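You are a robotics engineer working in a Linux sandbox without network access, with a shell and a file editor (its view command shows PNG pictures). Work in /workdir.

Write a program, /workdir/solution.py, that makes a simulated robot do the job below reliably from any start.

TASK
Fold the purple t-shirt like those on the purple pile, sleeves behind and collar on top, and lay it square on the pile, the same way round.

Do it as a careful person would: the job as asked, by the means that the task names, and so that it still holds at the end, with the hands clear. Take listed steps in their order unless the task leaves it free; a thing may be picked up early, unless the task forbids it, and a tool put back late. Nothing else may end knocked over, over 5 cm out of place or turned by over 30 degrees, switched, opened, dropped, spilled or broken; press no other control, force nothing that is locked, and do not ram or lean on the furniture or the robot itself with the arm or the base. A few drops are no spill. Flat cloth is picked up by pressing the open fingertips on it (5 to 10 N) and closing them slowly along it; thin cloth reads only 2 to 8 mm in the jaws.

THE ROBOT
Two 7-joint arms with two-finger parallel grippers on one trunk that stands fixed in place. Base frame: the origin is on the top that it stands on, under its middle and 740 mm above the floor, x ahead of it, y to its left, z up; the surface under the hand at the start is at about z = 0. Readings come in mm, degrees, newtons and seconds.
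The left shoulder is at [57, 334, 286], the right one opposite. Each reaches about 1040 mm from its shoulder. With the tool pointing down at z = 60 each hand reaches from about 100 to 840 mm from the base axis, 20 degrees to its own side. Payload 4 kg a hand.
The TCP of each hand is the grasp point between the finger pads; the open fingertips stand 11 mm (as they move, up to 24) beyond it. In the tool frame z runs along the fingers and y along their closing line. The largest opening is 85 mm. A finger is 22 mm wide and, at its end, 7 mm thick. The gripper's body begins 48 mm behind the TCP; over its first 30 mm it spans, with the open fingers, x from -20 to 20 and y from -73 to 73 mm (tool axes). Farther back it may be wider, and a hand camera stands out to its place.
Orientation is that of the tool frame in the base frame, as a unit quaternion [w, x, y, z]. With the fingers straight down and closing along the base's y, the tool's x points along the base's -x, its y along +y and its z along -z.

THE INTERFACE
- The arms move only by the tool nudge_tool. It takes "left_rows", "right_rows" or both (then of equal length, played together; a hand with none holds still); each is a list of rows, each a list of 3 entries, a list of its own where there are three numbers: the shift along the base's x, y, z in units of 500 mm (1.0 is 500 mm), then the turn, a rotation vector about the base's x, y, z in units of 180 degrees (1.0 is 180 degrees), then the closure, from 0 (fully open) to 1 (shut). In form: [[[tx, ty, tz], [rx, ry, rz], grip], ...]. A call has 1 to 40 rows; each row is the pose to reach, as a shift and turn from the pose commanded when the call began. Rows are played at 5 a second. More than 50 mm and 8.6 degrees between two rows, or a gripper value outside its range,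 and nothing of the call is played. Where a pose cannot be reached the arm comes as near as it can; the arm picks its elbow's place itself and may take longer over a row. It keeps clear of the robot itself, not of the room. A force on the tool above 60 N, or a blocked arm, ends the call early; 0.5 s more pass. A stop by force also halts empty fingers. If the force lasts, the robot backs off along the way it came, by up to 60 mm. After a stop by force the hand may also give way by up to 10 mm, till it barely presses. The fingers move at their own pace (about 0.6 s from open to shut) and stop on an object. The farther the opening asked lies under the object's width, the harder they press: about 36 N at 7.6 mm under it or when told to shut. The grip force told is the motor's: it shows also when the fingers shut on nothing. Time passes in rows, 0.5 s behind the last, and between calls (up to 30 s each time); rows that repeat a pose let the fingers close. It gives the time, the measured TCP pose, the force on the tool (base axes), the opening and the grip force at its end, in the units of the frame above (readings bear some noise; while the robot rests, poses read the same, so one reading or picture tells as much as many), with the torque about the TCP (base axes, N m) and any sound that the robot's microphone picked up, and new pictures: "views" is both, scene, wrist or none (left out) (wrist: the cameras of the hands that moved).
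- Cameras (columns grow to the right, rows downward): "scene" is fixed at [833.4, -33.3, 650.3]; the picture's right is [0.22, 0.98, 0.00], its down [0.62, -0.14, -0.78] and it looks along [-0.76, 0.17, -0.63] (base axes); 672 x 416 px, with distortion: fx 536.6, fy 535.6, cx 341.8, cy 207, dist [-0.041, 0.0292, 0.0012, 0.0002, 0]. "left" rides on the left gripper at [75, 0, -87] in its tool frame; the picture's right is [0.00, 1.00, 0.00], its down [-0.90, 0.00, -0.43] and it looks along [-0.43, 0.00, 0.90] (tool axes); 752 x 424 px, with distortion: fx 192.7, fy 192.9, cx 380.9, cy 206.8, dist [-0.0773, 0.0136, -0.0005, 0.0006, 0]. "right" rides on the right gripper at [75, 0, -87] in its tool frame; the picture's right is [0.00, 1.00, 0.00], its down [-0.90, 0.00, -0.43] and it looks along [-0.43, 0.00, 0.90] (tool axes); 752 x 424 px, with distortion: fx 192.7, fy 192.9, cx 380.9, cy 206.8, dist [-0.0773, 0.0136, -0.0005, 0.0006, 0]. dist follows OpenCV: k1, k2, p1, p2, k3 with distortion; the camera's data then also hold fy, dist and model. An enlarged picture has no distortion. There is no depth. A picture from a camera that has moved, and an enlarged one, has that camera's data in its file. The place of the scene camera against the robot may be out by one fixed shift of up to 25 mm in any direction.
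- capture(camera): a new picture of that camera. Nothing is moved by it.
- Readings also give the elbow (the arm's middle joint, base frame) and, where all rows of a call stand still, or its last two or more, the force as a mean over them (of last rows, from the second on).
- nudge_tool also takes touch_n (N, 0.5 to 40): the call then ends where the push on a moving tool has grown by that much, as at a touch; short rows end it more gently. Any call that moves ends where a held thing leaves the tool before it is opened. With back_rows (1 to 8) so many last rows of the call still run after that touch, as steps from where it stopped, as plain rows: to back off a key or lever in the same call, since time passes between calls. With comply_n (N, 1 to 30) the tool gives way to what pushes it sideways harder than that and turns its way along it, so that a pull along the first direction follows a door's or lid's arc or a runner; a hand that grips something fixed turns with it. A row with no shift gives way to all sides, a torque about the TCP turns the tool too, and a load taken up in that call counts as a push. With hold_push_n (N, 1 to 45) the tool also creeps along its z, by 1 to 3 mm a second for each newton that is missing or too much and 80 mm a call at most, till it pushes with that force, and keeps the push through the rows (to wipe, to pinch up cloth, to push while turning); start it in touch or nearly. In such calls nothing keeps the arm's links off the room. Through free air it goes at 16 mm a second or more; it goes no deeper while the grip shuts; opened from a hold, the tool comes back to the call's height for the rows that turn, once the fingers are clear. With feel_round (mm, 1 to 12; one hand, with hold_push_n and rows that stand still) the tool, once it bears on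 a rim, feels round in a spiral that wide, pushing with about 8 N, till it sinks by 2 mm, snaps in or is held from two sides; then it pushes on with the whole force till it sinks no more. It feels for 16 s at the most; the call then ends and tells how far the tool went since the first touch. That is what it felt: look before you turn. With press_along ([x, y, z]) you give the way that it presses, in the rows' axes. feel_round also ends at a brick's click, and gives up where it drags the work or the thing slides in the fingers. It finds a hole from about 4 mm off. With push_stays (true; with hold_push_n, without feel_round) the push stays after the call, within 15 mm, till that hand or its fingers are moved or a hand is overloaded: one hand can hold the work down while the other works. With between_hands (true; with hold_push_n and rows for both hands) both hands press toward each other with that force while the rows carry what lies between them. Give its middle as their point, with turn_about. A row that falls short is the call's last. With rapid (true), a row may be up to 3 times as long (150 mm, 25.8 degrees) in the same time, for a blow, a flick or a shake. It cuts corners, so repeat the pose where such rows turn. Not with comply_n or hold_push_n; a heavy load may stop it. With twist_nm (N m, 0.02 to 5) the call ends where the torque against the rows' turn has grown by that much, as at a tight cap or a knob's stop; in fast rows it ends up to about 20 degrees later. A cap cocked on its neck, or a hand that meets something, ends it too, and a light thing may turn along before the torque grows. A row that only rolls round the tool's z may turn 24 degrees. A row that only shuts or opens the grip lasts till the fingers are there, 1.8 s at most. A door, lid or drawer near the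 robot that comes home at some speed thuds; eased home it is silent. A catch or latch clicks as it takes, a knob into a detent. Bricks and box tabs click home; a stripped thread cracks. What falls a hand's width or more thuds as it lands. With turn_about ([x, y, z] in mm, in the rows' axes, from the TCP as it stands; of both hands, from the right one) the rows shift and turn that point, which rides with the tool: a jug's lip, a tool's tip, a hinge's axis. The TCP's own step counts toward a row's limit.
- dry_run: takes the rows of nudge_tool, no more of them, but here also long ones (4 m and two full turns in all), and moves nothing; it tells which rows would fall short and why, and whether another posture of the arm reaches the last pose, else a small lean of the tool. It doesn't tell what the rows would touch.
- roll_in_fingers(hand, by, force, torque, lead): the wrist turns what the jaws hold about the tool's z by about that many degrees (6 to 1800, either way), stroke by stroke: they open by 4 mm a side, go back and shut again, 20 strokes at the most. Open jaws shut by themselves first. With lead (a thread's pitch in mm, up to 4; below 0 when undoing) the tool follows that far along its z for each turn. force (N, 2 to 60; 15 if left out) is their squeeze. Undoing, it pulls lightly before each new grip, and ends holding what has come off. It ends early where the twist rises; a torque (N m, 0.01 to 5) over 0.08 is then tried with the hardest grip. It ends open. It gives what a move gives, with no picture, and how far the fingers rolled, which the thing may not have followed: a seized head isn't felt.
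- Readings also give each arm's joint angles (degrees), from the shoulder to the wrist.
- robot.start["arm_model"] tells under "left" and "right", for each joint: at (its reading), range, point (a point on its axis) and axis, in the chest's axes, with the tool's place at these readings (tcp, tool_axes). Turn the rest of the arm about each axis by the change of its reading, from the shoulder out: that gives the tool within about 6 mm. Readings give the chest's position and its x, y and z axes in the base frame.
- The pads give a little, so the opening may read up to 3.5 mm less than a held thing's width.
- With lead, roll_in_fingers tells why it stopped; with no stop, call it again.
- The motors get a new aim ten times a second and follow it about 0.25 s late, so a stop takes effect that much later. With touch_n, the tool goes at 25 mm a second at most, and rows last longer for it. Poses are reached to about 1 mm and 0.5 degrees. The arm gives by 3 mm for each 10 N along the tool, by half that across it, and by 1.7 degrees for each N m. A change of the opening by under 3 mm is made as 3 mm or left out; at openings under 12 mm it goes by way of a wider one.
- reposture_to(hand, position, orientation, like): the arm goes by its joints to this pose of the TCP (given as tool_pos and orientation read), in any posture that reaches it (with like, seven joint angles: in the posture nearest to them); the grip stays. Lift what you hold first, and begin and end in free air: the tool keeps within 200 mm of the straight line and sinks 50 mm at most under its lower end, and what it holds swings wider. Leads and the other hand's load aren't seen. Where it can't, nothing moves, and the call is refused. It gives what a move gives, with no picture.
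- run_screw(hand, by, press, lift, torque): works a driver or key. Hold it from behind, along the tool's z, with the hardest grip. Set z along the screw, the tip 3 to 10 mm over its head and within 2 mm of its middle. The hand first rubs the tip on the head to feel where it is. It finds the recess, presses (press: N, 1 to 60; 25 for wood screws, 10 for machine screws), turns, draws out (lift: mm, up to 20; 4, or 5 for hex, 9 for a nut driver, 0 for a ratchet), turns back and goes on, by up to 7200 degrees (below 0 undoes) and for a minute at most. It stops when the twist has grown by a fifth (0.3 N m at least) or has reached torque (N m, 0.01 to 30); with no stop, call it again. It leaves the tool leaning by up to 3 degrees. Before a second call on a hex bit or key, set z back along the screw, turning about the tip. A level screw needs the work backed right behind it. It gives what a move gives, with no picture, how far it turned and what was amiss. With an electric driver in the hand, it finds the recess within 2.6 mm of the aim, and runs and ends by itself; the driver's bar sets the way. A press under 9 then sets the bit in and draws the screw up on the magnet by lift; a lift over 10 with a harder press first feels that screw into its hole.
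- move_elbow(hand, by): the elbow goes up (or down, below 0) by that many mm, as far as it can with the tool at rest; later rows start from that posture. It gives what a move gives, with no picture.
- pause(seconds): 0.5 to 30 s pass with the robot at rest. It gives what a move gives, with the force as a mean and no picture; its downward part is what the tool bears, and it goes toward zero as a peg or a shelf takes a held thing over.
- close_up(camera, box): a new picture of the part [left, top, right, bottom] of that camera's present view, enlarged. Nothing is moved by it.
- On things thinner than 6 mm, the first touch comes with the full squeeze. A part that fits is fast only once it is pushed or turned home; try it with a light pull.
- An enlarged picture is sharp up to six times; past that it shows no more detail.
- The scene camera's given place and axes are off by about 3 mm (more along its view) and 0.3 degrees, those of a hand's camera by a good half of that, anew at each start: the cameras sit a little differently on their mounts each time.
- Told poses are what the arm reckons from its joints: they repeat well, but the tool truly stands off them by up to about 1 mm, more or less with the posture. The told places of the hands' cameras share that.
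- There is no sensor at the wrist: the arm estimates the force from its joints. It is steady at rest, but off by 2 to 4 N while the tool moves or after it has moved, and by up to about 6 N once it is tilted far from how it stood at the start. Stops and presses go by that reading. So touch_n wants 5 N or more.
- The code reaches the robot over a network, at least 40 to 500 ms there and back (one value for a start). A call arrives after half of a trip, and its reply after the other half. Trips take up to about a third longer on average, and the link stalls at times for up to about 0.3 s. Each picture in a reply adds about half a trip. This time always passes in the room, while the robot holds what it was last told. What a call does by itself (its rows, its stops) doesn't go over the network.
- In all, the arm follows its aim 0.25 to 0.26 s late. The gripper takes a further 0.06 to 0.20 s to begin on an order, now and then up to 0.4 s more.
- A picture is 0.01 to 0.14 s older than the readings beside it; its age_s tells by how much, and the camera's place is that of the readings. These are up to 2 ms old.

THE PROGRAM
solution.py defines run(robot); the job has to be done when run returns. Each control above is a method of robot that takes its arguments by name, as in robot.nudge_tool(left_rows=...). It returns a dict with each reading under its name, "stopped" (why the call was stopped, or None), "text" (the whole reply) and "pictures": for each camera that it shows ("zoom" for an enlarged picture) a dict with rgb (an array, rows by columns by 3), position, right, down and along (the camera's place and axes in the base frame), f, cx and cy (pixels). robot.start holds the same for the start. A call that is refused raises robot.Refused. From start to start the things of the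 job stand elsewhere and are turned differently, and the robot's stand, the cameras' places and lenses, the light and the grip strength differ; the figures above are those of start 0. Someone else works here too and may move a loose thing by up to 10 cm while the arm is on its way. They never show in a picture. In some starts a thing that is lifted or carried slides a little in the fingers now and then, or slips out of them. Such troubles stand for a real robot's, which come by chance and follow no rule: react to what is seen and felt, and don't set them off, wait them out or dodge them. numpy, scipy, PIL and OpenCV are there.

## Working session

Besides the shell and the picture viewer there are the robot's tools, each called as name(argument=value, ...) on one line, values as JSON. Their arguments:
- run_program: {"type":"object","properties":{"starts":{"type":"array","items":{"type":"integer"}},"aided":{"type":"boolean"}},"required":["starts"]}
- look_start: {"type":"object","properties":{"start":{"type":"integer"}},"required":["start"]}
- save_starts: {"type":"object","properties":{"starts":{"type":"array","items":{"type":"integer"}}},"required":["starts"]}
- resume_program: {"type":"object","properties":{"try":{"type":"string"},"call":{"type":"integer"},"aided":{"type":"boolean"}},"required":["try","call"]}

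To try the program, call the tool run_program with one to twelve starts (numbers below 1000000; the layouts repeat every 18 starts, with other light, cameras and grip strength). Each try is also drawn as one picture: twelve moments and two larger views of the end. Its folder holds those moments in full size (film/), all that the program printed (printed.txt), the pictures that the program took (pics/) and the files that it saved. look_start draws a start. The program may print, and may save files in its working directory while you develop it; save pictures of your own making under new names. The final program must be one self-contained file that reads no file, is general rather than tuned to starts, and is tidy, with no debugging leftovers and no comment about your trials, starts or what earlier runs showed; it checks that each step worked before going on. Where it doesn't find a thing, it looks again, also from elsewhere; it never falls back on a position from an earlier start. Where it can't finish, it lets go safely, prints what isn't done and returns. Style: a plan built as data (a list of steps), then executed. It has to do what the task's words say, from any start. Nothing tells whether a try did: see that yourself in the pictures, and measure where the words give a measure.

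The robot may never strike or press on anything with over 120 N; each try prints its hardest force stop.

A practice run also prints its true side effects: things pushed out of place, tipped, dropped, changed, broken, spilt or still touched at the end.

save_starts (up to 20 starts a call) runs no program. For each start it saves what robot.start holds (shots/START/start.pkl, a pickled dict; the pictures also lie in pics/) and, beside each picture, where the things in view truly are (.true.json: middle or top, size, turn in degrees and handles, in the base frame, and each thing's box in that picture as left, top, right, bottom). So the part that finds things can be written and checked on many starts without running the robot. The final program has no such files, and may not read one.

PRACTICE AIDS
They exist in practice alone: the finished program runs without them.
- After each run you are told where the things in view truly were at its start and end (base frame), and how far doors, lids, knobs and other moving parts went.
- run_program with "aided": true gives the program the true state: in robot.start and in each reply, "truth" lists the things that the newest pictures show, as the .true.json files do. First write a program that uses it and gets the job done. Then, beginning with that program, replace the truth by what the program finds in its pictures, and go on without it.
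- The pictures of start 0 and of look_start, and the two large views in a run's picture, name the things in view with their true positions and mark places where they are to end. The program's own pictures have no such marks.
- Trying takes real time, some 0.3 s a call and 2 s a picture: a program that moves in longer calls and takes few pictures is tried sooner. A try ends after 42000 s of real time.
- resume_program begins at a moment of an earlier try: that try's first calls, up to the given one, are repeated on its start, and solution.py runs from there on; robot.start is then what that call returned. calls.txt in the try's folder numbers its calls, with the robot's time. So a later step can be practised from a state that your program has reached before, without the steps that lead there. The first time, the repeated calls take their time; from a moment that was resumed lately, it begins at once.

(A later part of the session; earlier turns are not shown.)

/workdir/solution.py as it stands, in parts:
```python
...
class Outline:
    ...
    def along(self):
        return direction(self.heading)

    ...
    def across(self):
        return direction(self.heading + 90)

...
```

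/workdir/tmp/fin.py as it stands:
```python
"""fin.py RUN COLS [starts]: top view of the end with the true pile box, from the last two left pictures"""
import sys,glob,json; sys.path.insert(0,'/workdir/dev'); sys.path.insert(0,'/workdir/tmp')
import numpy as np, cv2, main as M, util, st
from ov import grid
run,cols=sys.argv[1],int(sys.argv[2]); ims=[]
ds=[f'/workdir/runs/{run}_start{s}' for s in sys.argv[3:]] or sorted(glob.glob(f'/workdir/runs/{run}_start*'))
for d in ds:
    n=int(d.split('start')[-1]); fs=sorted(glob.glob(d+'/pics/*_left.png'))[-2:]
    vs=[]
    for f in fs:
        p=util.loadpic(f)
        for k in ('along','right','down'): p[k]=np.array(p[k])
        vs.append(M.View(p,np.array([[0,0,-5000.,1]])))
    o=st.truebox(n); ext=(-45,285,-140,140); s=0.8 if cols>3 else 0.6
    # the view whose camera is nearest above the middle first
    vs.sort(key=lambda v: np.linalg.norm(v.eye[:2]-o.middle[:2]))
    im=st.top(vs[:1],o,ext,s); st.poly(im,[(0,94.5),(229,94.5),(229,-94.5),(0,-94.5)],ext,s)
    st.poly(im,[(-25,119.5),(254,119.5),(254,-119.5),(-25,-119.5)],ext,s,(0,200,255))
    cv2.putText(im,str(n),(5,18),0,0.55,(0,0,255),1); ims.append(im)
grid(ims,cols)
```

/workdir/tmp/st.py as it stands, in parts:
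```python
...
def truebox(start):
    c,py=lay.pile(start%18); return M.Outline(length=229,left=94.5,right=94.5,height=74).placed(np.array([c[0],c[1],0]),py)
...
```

View /workdir/tmp/m.png

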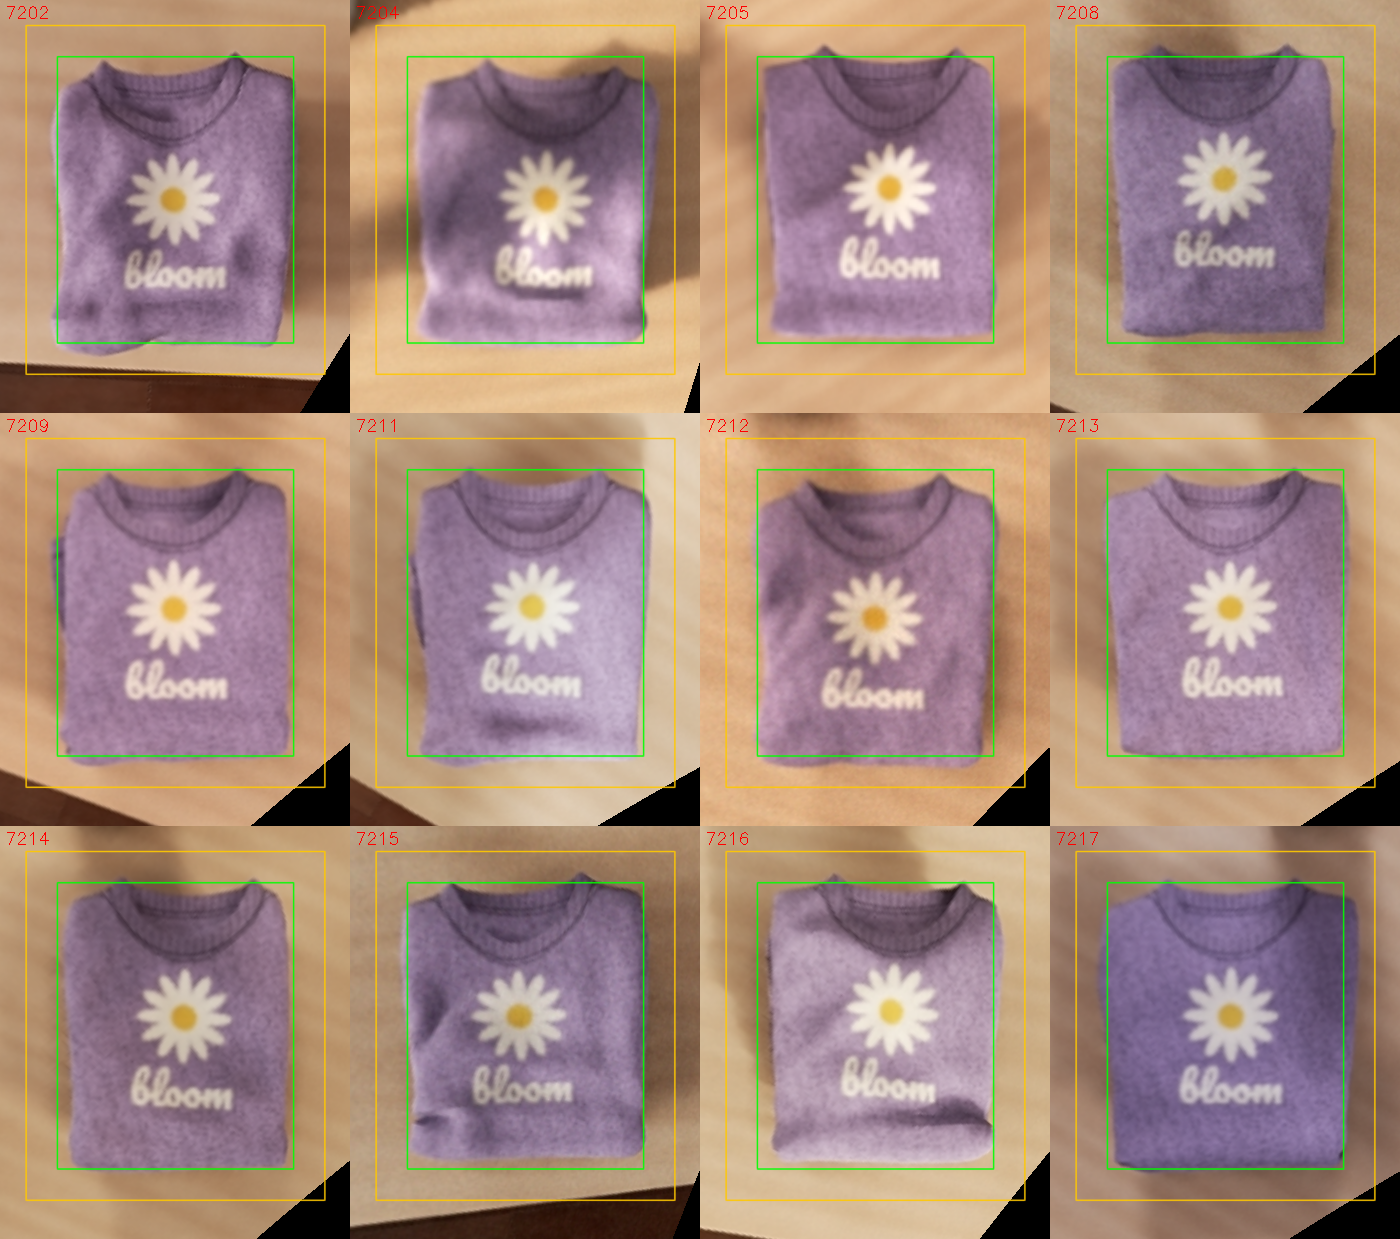

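View /workdir/tmp/m2.png

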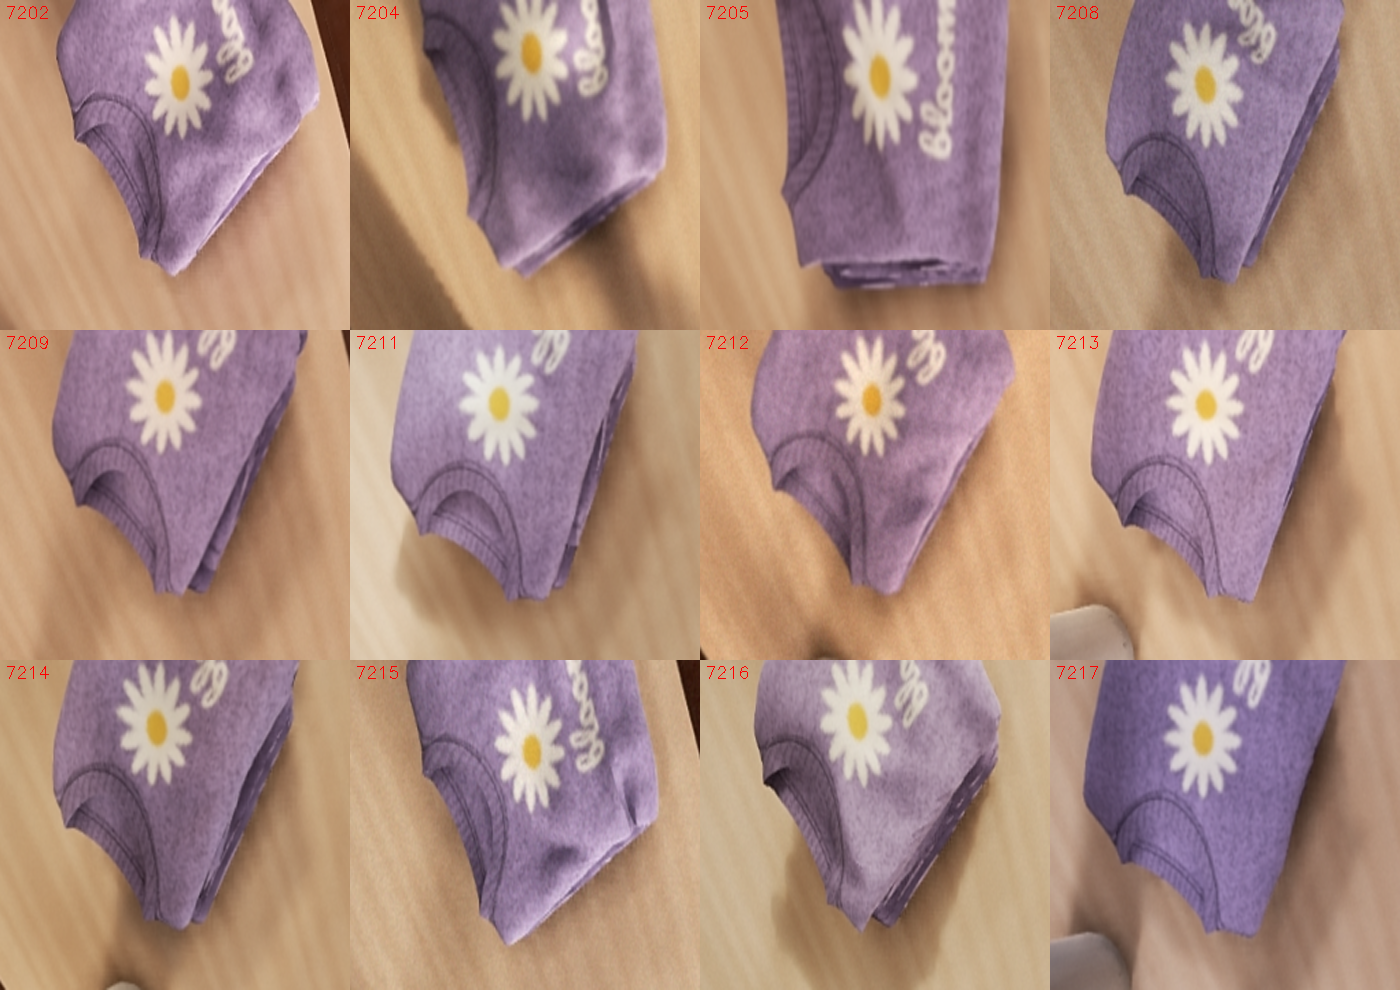

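run_program(starts=[90000,90001,90003,90006,90007,90010,654329,777769,238121,51839,861206,33339])

```text
start 90000: the program ran to its end; ended at 250 s after 120 calls; force stops 0; side effects: none; picture: runs/019_start90000/film.png
truly, at the start (base frame, mm): purple t-shirt middle [335.0, 17.0, 2.0], its own corners (two of the hem, then the upper outer ends) [[540.0, 216.0, 2.0], [588.0, -114.0, 2.0], [259.0, -249.0, 3.0], [184.0, 250.0, 3.0]], the middle of its top edge [134.0, -12.0, 2.0], 100% lying open; folded purple t-shirt middle [346.0, 442.0, 52.0], turned 79.0 degrees; folded purple t-shirt middle [340.0, 446.0, 31.0], turned 80.0 degrees; folded purple t-shirt middle [347.0, 449.0, 10.0], turned 77.0 degrees
truly, at the end (base frame, mm): purple t-shirt middle [357.0, 441.0, 75.0], its own corners (two of the hem, then the upper outer ends) [[257.0, 424.0, 67.0], [272.0, 490.0, 69.0], [307.0, 410.0, 71.0], [330.0, 483.0, 81.0]], the middle of its top edge [240.0, 455.0, 64.0], 29% lying open; folded purple t-shirt middle [346.0, 442.0, 52.0], turned 79.0 degrees; folded purple t-shirt middle [340.0, 446.0, 31.0], turned 80.0 degrees; folded purple t-shirt middle [347.0, 449.0, 10.0], turned 77.0 degrees
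The shirt lies folded on the pile.

start 90001: the program ran to its end; ended at 258 s after 120 calls; force stops 0; side effects: none; picture: runs/019_start90001/film.png
truly, at the start (base frame, mm): purple t-shirt middle [308.0, -46.0, 2.0], its own corners (two of the hem, then the upper outer ends) [[515.0, 151.0, 2.0], [560.0, -179.0, 2.0], [229.0, -311.0, 3.0], [160.0, 189.0, 3.0]], the middle of its top edge [107.0, -73.0, 2.0], 100% lying open; folded purple t-shirt middle [350.0, 389.0, 52.0], turned 106.0 degrees; folded purple t-shirt middle [346.0, 381.0, 31.0], turned 107.0 degrees; folded purple t-shirt middle [349.0, 387.0, 10.0], turned 104.0 degrees
truly, at the end (base frame, mm): purple t-shirt middle [362.0, 393.0, 77.0], its own corners (two of the hem, then the upper outer ends) [[291.0, 323.0, 67.0], [258.0, 410.0, 72.0], [326.0, 341.0, 80.0], [320.0, 407.0, 85.0]], the middle of its top edge [249.0, 365.0, 64.0], 28% lying open
The shirt lies folded on the pile.

start 90003: the program ran to its end; ended at 245 s after 120 calls; force stops 0; side effects: none; picture: runs/019_start90003/film.png
truly, at the start (base frame, mm): purple t-shirt middle [288.0, 13.0, 2.0], its own corners (two of the hem, then the upper outer ends) [[537.0, 153.0, 2.0], [500.0, -178.0, 2.0], [146.0, -225.0, 3.0], [202.0, 276.0, 3.0]], the middle of its top edge [86.0, 35.0, 2.0], 100% lying open; folded purple t-shirt middle [373.0, 491.0, 52.0], turned 78.0 degrees; folded purple t-shirt middle [368.0, 495.0, 31.0], turned 79.0 degrees; folded purple t-shirt middle [375.0, 498.0, 10.0], turned 77.0 degrees
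truly, at the end (base frame, mm): purple t-shirt middle [388.0, 491.0, 76.0], its own corners (two of the hem, then the upper outer ends) [[300.0, 472.0, 67.0], [301.0, 552.0, 67.0], [327.0, 470.0, 78.0], [364.0, 538.0, 87.0]], the middle of its top edge [272.0, 504.0, 64.0], 28% lying open
The shirt lies folded on the pile.

start 90006: the program ran to its end; ended at 276 s after 120 calls; force stops 0; side effects: none; picture: runs/019_start90006/film.png
truly, at the start (base frame, mm): purple t-shirt middle [313.0, 5.0, 2.0], its own corners (two of the hem, then the upper outer ends) [[552.0, 161.0, 2.0], [536.0, -172.0, 2.0], [187.0, -241.0, 3.0], [210.0, 263.0, 3.0]], the middle of its top edge [110.0, 15.0, 2.0], 100% lying open; folded purple t-shirt middle [290.0, 455.0, 52.0], turned 90.0 degrees; folded purple t-shirt middle [282.0, 449.0, 31.0], turned 92.0 degrees; folded purple t-shirt middle [290.0, 457.0, 10.0], turned 89.0 degrees
truly, at the end (base frame, mm): purple t-shirt middle [307.0, 458.0, 75.0], its own corners (two of the hem, then the upper outer ends) [[223.0, 402.0, 67.0], [213.0, 515.0, 67.0], [253.0, 422.0, 77.0], [256.0, 483.0, 81.0]], the middle of its top edge [191.0, 461.0, 64.0], 29% lying open; folded purple t-shirt middle [290.0, 455.0, 52.0], turned 90.0 degrees; folded purple t-shirt middle [282.0, 449.0, 31.0], turned 92.0 degrees
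The shirt lies folded on the pile.

start 90007: the program ran to its end; ended at 262 s after 119 calls; force stops 0; side effects: none; picture: runs/019_start90007/film.png
truly, at the start (base frame, mm): purple t-shirt middle [307.0, 47.0, 2.0], its own corners (two of the hem, then the upper outer ends) [[565.0, 169.0, 2.0], [504.0, -159.0, 2.0], [148.0, -180.0, 3.0], [240.0, 316.0, 3.0]], the middle of its top edge [108.0, 84.0, 2.0], 100% lying open; folded purple t-shirt middle [377.0, 477.0, 52.0], turned 87.0 degrees; folded purple t-shirt middle [371.0, 474.0, 31.0], turned 88.0 degrees; folded purple t-shirt middle [377.0, 482.0, 10.0], turned 86.0 degrees
truly, at the end (base frame, mm): purple t-shirt middle [390.0, 479.0, 76.0], its own corners (two of the hem, then the upper outer ends) [[300.0, 439.0, 67.0], [302.0, 526.0, 67.0], [345.0, 440.0, 77.0], [345.0, 516.0, 85.0]], the middle of its top edge [275.0, 487.0, 64.0], 28% lying open; folded purple t-shirt middle [371.0, 474.0, 31.0], turned 88.0 degrees
The shirt lies folded on the pile.

start 90010: the program ran to its end; ended at 264 s after 120 calls; force stops 0; side effects: none; picture: runs/019_start90010/film.png
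truly, at the start (base frame, mm): purple t-shirt middle [276.0, 19.0, 2.0], its own corners (two of the hem, then the upper outer ends) [[503.0, 192.0, 2.0], [512.0, -141.0, 2.0], [168.0, -237.0, 3.0], [154.0, 268.0, 3.0]], the middle of its top edge [73.0, 13.0, 2.0], 100% lying open; folded purple t-shirt middle [422.0, 451.0, 52.0], turned 68.0 degrees; folded purple t-shirt middle [416.0, 448.0, 31.0], turned 69.0 degrees; folded purple t-shirt middle [424.0, 449.0, 10.0], turned 66.0 degrees
truly, at the end (base frame, mm): purple t-shirt middle [439.0, 446.0, 74.0], its own corners (two of the hem, then the upper outer ends) [[336.0, 441.0, 67.0], [363.0, 512.0, 69.0], [392.0, 416.0, 72.0], [435.0, 495.0, 77.0]], the middle of its top edge [328.0, 494.0, 64.0], 28% lying open; folded purple t-shirt middle [422.0, 451.0, 52.0], turned 68.0 degrees; folded purple t-shirt middle [416.0, 448.0, 31.0], turned 69.0 degrees; folded purple t-shirt middle [424.0, 449.0, 10.0], turned 66.0 degrees
The shirt lies folded on the pile.

start 654329: the program ran to its end; ended at 277 s after 119 calls; force stops 0; side effects: none; picture: runs/019_start654329/film.png
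truly, at the start (base frame, mm): purple t-shirt middle [355.0, 71.0, 2.0], its own corners (two of the hem, then the upper outer ends) [[592.0, 229.0, 2.0], [580.0, -104.0, 2.0], [232.0, -176.0, 3.0], [250.0, 328.0, 3.0]], the middle of its top edge [152.0, 79.0, 2.0], 100% lying open; folded purple t-shirt middle [387.0, 498.0, 52.0], turned 120.0 degrees; folded purple t-shirt middle [386.0, 495.0, 31.0], turned 121.0 degrees; folded purple t-shirt middle [387.0, 503.0, 10.0], turned 119.0 degrees
truly, at the end (base frame, mm): purple t-shirt middle [402.0, 508.0, 76.0], its own corners (two of the hem, then the upper outer ends) [[358.0, 428.0, 67.0], [288.0, 510.0, 67.0], [396.0, 445.0, 74.0], [347.0, 533.0, 81.0]], the middle of its top edge [293.0, 457.0, 64.0], 28% lying open; folded purple t-shirt middle [387.0, 498.0, 52.0], turned 120.0 degrees; folded purple t-shirt middle [386.0, 495.0, 31.0], turned 121.0 degrees; folded purple t-shirt middle [387.0, 503.0, 10.0], turned 119.0 degrees
The shirt lies folded on the pile.

start 777769: the program ran to its end; ended at 251 s after 120 calls; force stops 0; side effects: none; picture: runs/019_start777769/film.png
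truly, at the start (base frame, mm): purple t-shirt middle [307.0, 47.0, 2.0], its own corners (two of the hem, then the upper outer ends) [[565.0, 169.0, 2.0], [504.0, -159.0, 2.0], [148.0, -180.0, 3.0], [240.0, 316.0, 3.0]], the middle of its top edge [108.0, 84.0, 2.0], 100% lying open; folded purple t-shirt middle [377.0, 477.0, 52.0], turned 87.0 degrees; folded purple t-shirt middle [371.0, 474.0, 31.0], turned 88.0 degrees; folded purple t-shirt middle [377.0, 482.0, 10.0], turned 86.0 degrees
truly, at the end (base frame, mm): purple t-shirt middle [387.0, 477.0, 75.0], its own corners (two of the hem, then the upper outer ends) [[291.0, 446.0, 69.0], [299.0, 512.0, 68.0], [338.0, 441.0, 75.0], [352.0, 517.0, 82.0]], the middle of its top edge [271.0, 472.0, 64.0], 28% lying open; folded purple t-shirt middle [377.0, 477.0, 52.0], turned 87.0 degrees; folded purple t-shirt middle [371.0, 474.0, 31.0], turned 88.0 degrees; folded purple t-shirt middle [377.0, 482.0, 10.0], turned 86.0 degrees
The shirt lies folded on the pile.

start 238121: the program ran to its end; ended at 243 s after 120 calls; force stops 0; side effects: none; picture: runs/019_start238121/film.png
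truly, at the start (base frame, mm): purple t-shirt middle [288.0, -73.0, 2.0], its own corners (two of the hem, then the upper outer ends) [[490.0, 128.0, 2.0], [543.0, -200.0, 2.0], [215.0, -340.0, 3.0], [135.0, 158.0, 3.0]], the middle of its top edge [88.0, -105.0, 2.0], 100% lying open; folded purple t-shirt middle [327.0, 382.0, 52.0], turned 118.0 degrees; folded purple t-shirt middle [326.0, 380.0, 31.0], turned 119.0 degrees; folded purple t-shirt middle [327.0, 388.0, 10.0], turned 117.0 degrees
truly, at the end (base frame, mm): purple t-shirt middle [346.0, 391.0, 75.0], its own corners (two of the hem, then the upper outer ends) [[292.0, 300.0, 70.0], [238.0, 396.0, 67.0], [319.0, 332.0, 75.0], [297.0, 394.0, 78.0]], the middle of its top edge [241.0, 341.0, 64.0], 29% lying open; folded purple t-shirt middle [327.0, 382.0, 52.0], turned 118.0 degrees; folded purple t-shirt middle [326.0, 380.0, 31.0], turned 119.0 degrees; folded purple t-shirt middle [327.0, 388.0, 10.0], turned 117.0 degrees
The shirt lies folded on the pile.

start 51839: the program ran to its end; ended at 270 s after 120 calls; force stops 0; side effects: none; picture: runs/019_start51839/film.png
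truly, at the start (base frame, mm): purple t-shirt middle [288.0, -73.0, 2.0], its own corners (two of the hem, then the upper outer ends) [[490.0, 128.0, 2.0], [543.0, -200.0, 2.0], [215.0, -340.0, 3.0], [135.0, 158.0, 3.0]], the middle of its top edge [88.0, -105.0, 2.0], 100% lying open; folded purple t-shirt middle [327.0, 382.0, 52.0], turned 118.0 degrees; folded purple t-shirt middle [326.0, 380.0, 31.0], turned 119.0 degrees; folded purple t-shirt middle [327.0, 388.0, 10.0], turned 117.0 degrees
truly, at the end (base frame, mm): purple t-shirt middle [338.0, 392.0, 75.0], its own corners (two of the hem, then the upper outer ends) [[273.0, 306.0, 68.0], [240.0, 397.0, 66.0], [300.0, 340.0, 71.0], [281.0, 402.0, 81.0]], the middle of its top edge [242.0, 329.0, 64.0], 29% lying open; folded purple t-shirt middle [327.0, 382.0, 52.0], turned 118.0 degrees; folded purple t-shirt middle [326.0, 380.0, 31.0], turned 119.0 degrees; folded purple t-shirt middle [327.0, 388.0, 10.0], turned 117.0 degrees
The shirt lies folded on the pile.

start 861206: the program ran to its end; ended at 260 s after 119 calls; force stops 0; side effects: none; picture: runs/019_start861206/film.png
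truly, at the start (base frame, mm): purple t-shirt middle [294.0, -35.0, 2.0], its own corners (two of the hem, then the upper outer ends) [[569.0, 42.0, 2.0], [455.0, -271.0, 2.0], [100.0, -232.0, 3.0], [273.0, 242.0, 3.0]], the middle of its top edge [104.0, 35.0, 2.0], 100% lying open
truly, at the end (base frame, mm): purple t-shirt middle [279.0, 481.0, 74.0], its own corners (two of the hem, then the upper outer ends) [[207.0, 397.0, 68.0], [171.0, 492.0, 67.0], [256.0, 432.0, 70.0], [225.0, 502.0, 81.0]], the middle of its top edge [174.0, 436.0, 64.0], 29% lying open; folded purple t-shirt middle [269.0, 475.0, 52.0], turned 110.0 degrees; folded purple t-shirt middle [265.0, 470.0, 31.0], turned 111.0 degrees; folded purple t-shirt middle [268.0, 476.0, 10.0], turned 108.0 degrees
The shirt lies folded on the pile.

start 33339: the program ran to its end; ended at 278 s after 120 calls; force stops 0; side effects: none; picture: runs/019_start33339/film.png
truly, at the start (base frame, mm): purple t-shirt middle [288.0, 13.0, 2.0], its own corners (two of the hem, then the upper outer ends) [[537.0, 152.0, 2.0], [499.0, -179.0, 2.0], [146.0, -225.0, 3.0], [202.0, 276.0, 3.0]], the middle of its top edge [86.0, 35.0, 2.0], 100% lying open; folded purple t-shirt middle [373.0, 491.0, 52.0], turned 78.0 degrees; folded purple t-shirt middle [368.0, 494.0, 31.0], turned 79.0 degrees; folded purple t-shirt middle [375.0, 498.0, 10.0], turned 77.0 degrees
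truly, at the end (base frame, mm): purple t-shirt middle [389.0, 494.0, 75.0], its own corners (two of the hem, then the upper outer ends) [[287.0, 483.0, 69.0], [299.0, 558.0, 69.0], [333.0, 454.0, 73.0], [370.0, 529.0, 75.0]], the middle of its top edge [279.0, 521.0, 64.0], 27% lying open; folded purple t-shirt middle [373.0, 491.0, 52.0], turned 78.0 degrees; folded purple t-shirt middle [368.0, 494.0, 31.0], turned 79.0 degrees
The shirt lies folded on the pile.
```

```bash
cd /workdir && python3 tmp/meas.py 019 && cp tmp/m.png tmp/m2.png && python3 tmp/fin.py 019 4 && python3 - <<'EOF'
import sys; sys.path.insert(0,'/workdir/dev'); sys.path.insert(0,'/workdir/tmp')
import numpy as np, st
D={90000:([357,441],[[257,424],[272,490]],[240,455]),90001:([362,393],[[291,323],[258,410]],[249,365]),90003:([388,491],[[300,472],[301,552]],[272,504]),
90006:([307,458],[[223,402],[213,515]],[191,461]),90007:([390,479],[[300,439],[302,526]],[275,487]),90010:([439,446],[[336,441],[363,512]],[328,494]),
654329:([402,508],[[358,428],[288,510]],[293,457]),777769:([387,477],[[291,446],[299,512]],[271,472]),238121:([346,391],[[292,300],[238,396]],[241,341]),
51839:([338,392],[[273,306],[240,397]],[242,329]),861206:([279,481],[[207,397],[171,492]],[174,436]),33339:([389,494],[[287,483],[299,558]],[279,521])}
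for n,(m,h,k) in sorted(D.items()):
    o=st.truebox(n); f=lambda p: (round((np.array(p)-[o.x,o.y])@o.along[:2]),round((np.array(p)-[o.x,o.y])@o.across[:2]))
    print(n,n%18,'middle',f(m),'hem',f(h[0]),f(h[1]),'neck',f(k))
EOF
cat runs/01[89]_start*/printed.txt | sort | uniq -c; cmp solution.py runs/019_start90000/solution.py && echo same; grep -nE "open\(|pickle|import |truth|\.load|start [0-9]|debug|TODO|sleep" solution.py
```

```text
238121 beyond the pile box: left -6..+10 right -10..+4 fold +8..+12 collar tips -12 | size 228 x 203 | skew -0.9
33339 beyond the pile box: left -0..+12 right -20..-10 fold -4..+0 collar tips -8 | size 221 x 190 | skew -0.7
51839 beyond the pile box: left -0..+10 right -8..+2 fold +0..+2 collar tips -4 | size 228 x 202 | skew +0.1
654329 beyond the pile box: left -8..+6 right -10..-2 fold +0..+6 collar tips -6 | size 230 x 193 | skew -2.0
777769 beyond the pile box: left -8..-2 right -2..+4 fold -8..-4 collar tips +2 | size 226 x 190 | skew +0.6
861206 beyond the pile box: left -2..+6 right -12..+4 fold -8..-2 collar tips +2 | size 228 x 198 | skew +2.1
90000 beyond the pile box: left +2..+4 right -4..+4 fold -2..+0 collar tips +2 | size 231 x 198 | skew +1.5
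90001 beyond the pile box: left +0..+6 right -16..-6 fold -0..+4 collar tips -2 | size 231 x 190 | skew +0.5
90003 beyond the pile box: left -2..+2 right -8..+6 fold -2..+10 collar tips -2 | size 236 x 196 | skew +2.5
90006 beyond the pile box: left -2..+12 right -14..+0 fold +2..+8 collar tips -6 | size 230 x 201 | skew +0.5
90007 beyond the pile box: left -2..+8 right -14..+2 fold -2..+2 collar tips -2 | size 228 x 198 | skew +1.0
90010 beyond the pile box: left -8..+0 right -12..-4 fold -2..+2 collar tips -6 | size 225 x 185 | skew -1.8
33339 3 middle (130, 6) hem (32, -26) (28, 50) neck (16, 10)
51839 17 middle (129, 4) hem (31, -42) (45, 54) neck (15, -7)
90000 0 middle (125, 1) hem (31, -35) (33, 33) neck (8, -7)
90001 1 middle (127, 1) hem (40, -47) (32, 46) neck (11, 5)
90003 3 middle (129, 3) hem (47, -34) (31, 45) neck (13, -8)
90006 6 middle (132, 3) hem (48, -53) (38, 60) neck (16, 6)
90007 7 middle (127, 3) hem (40, -42) (37, 45) neck (12, 5)
90010 10 middle (132, 2) hem (39, -41) (37, 34) neck (11, 5)
238121 17 middle (136, -1) hem (45, -56) (42, 54) neck (19, 4)
654329 11 middle (132, 1) hem (54, -46) (35, 60) neck (13, 11)
777769 7 middle (124, 1) hem (30, -35) (35, 31) neck (9, -11)
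861206 14 middle (126, 2) hem (30, -52) (28, 49) neck (12, -4)
     24 The shirt lies folded on the pile.
same
8:from contextlib import suppress
9:from dataclasses import dataclass, replace
10:from typing import Callable, Optional
12:import cv2
13:import numpy as np
14:from scipy.ndimage import median_filter
15:from scipy.spatial.transform import Rotation
```

View /workdir/tmp/m.png

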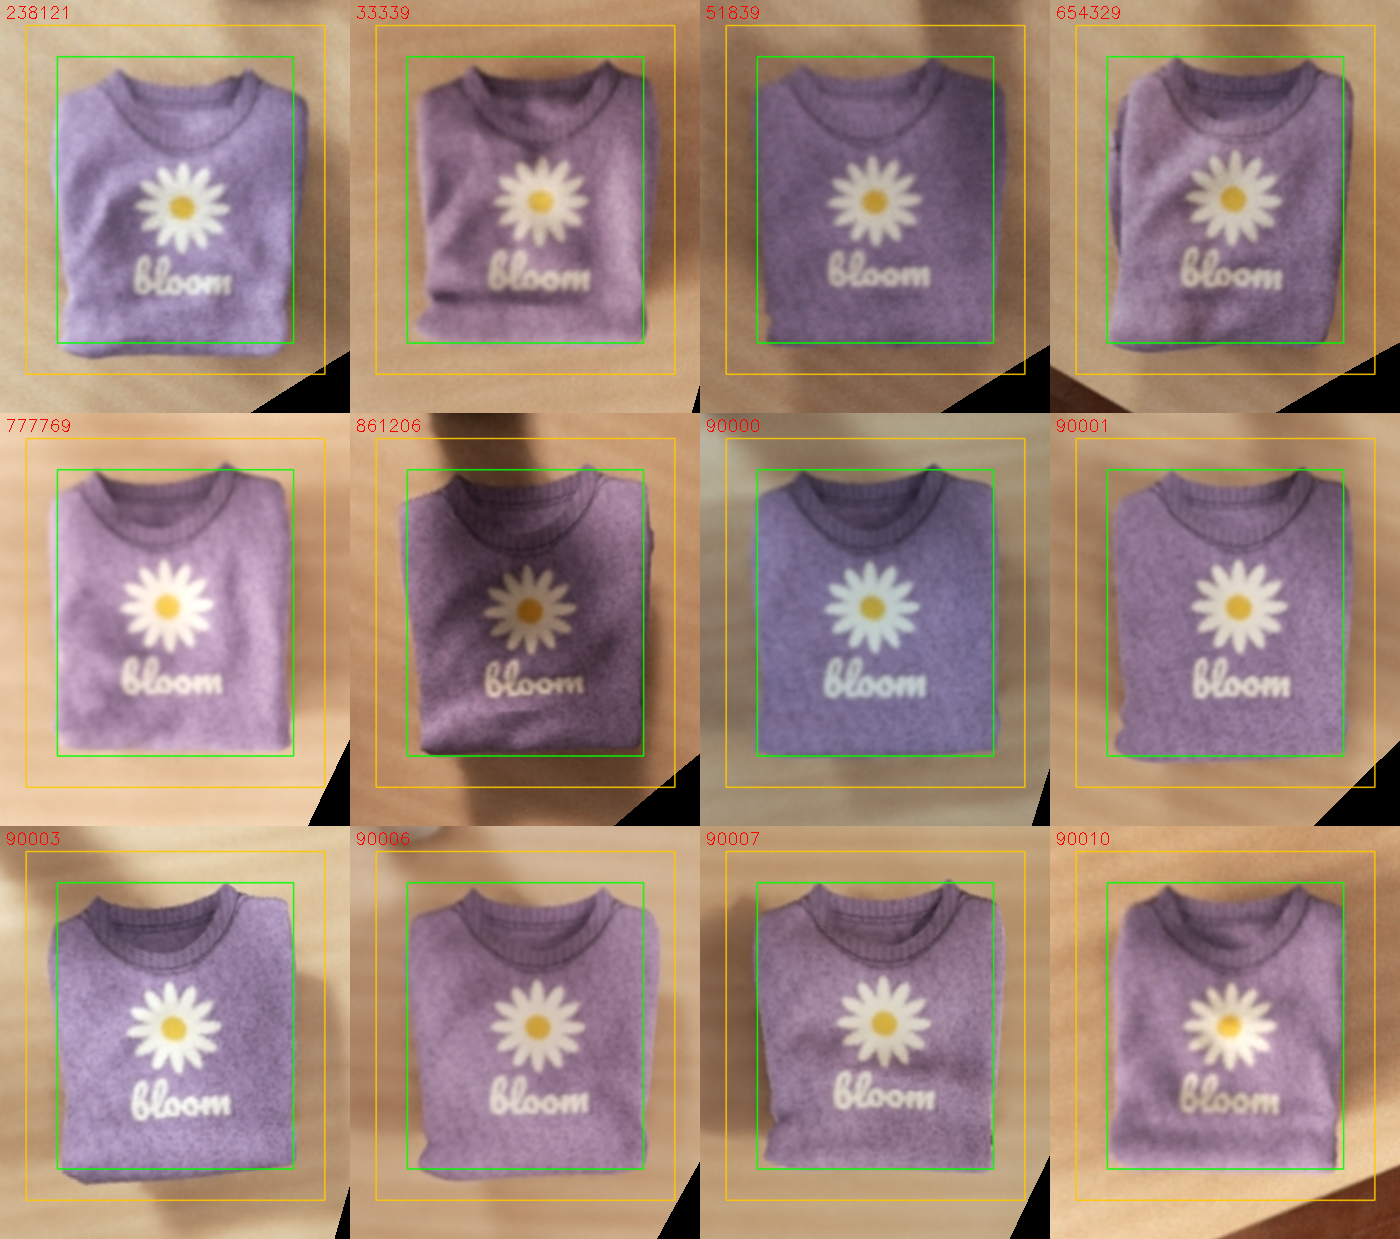

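View /workdir/tmp/m2.png

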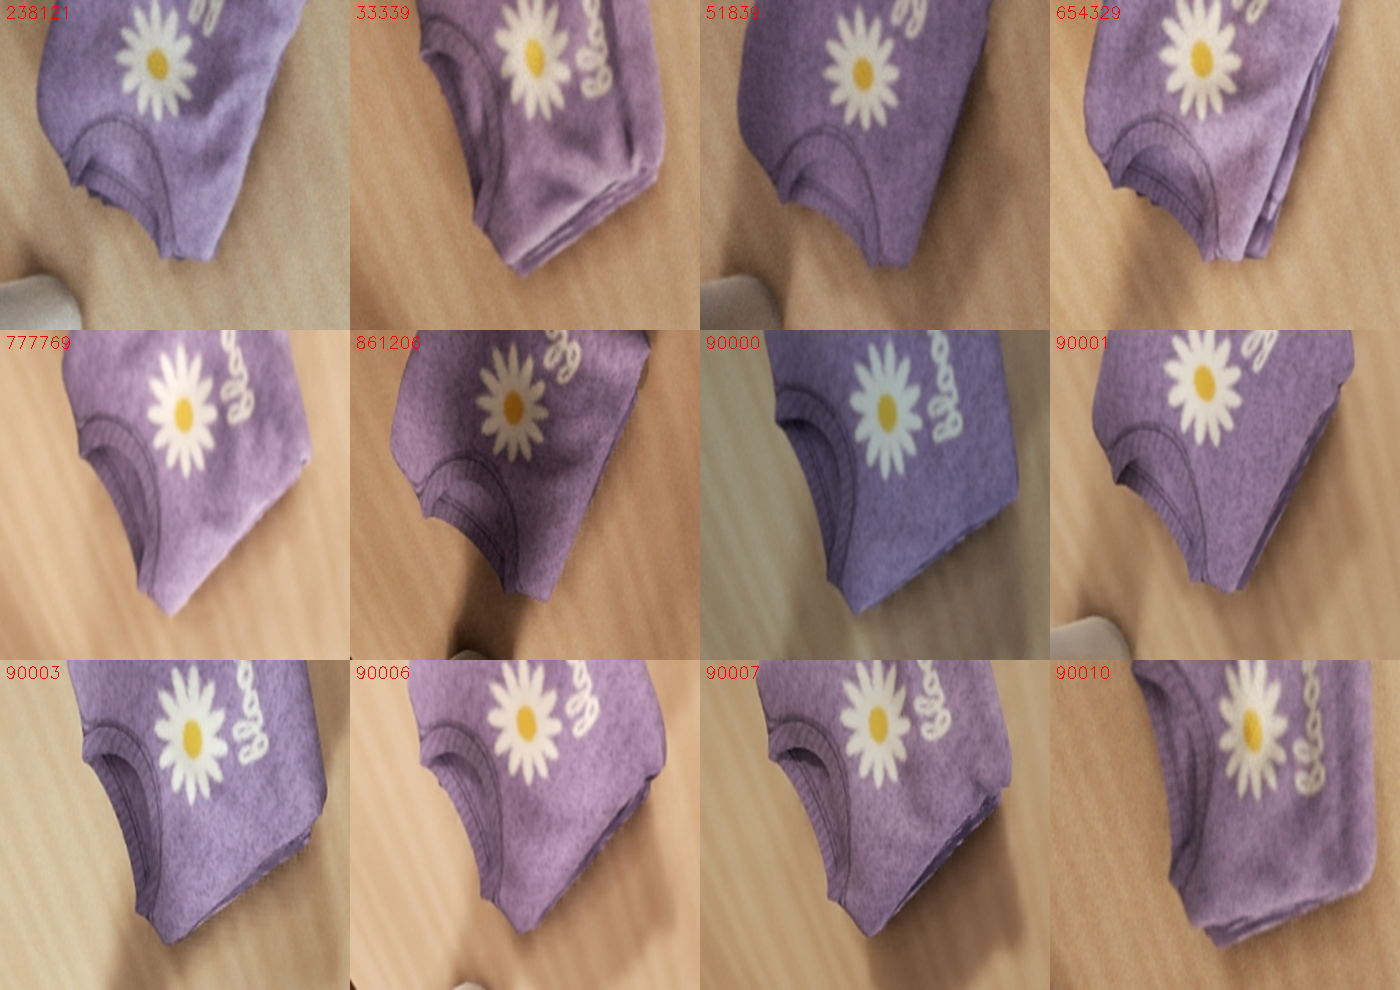

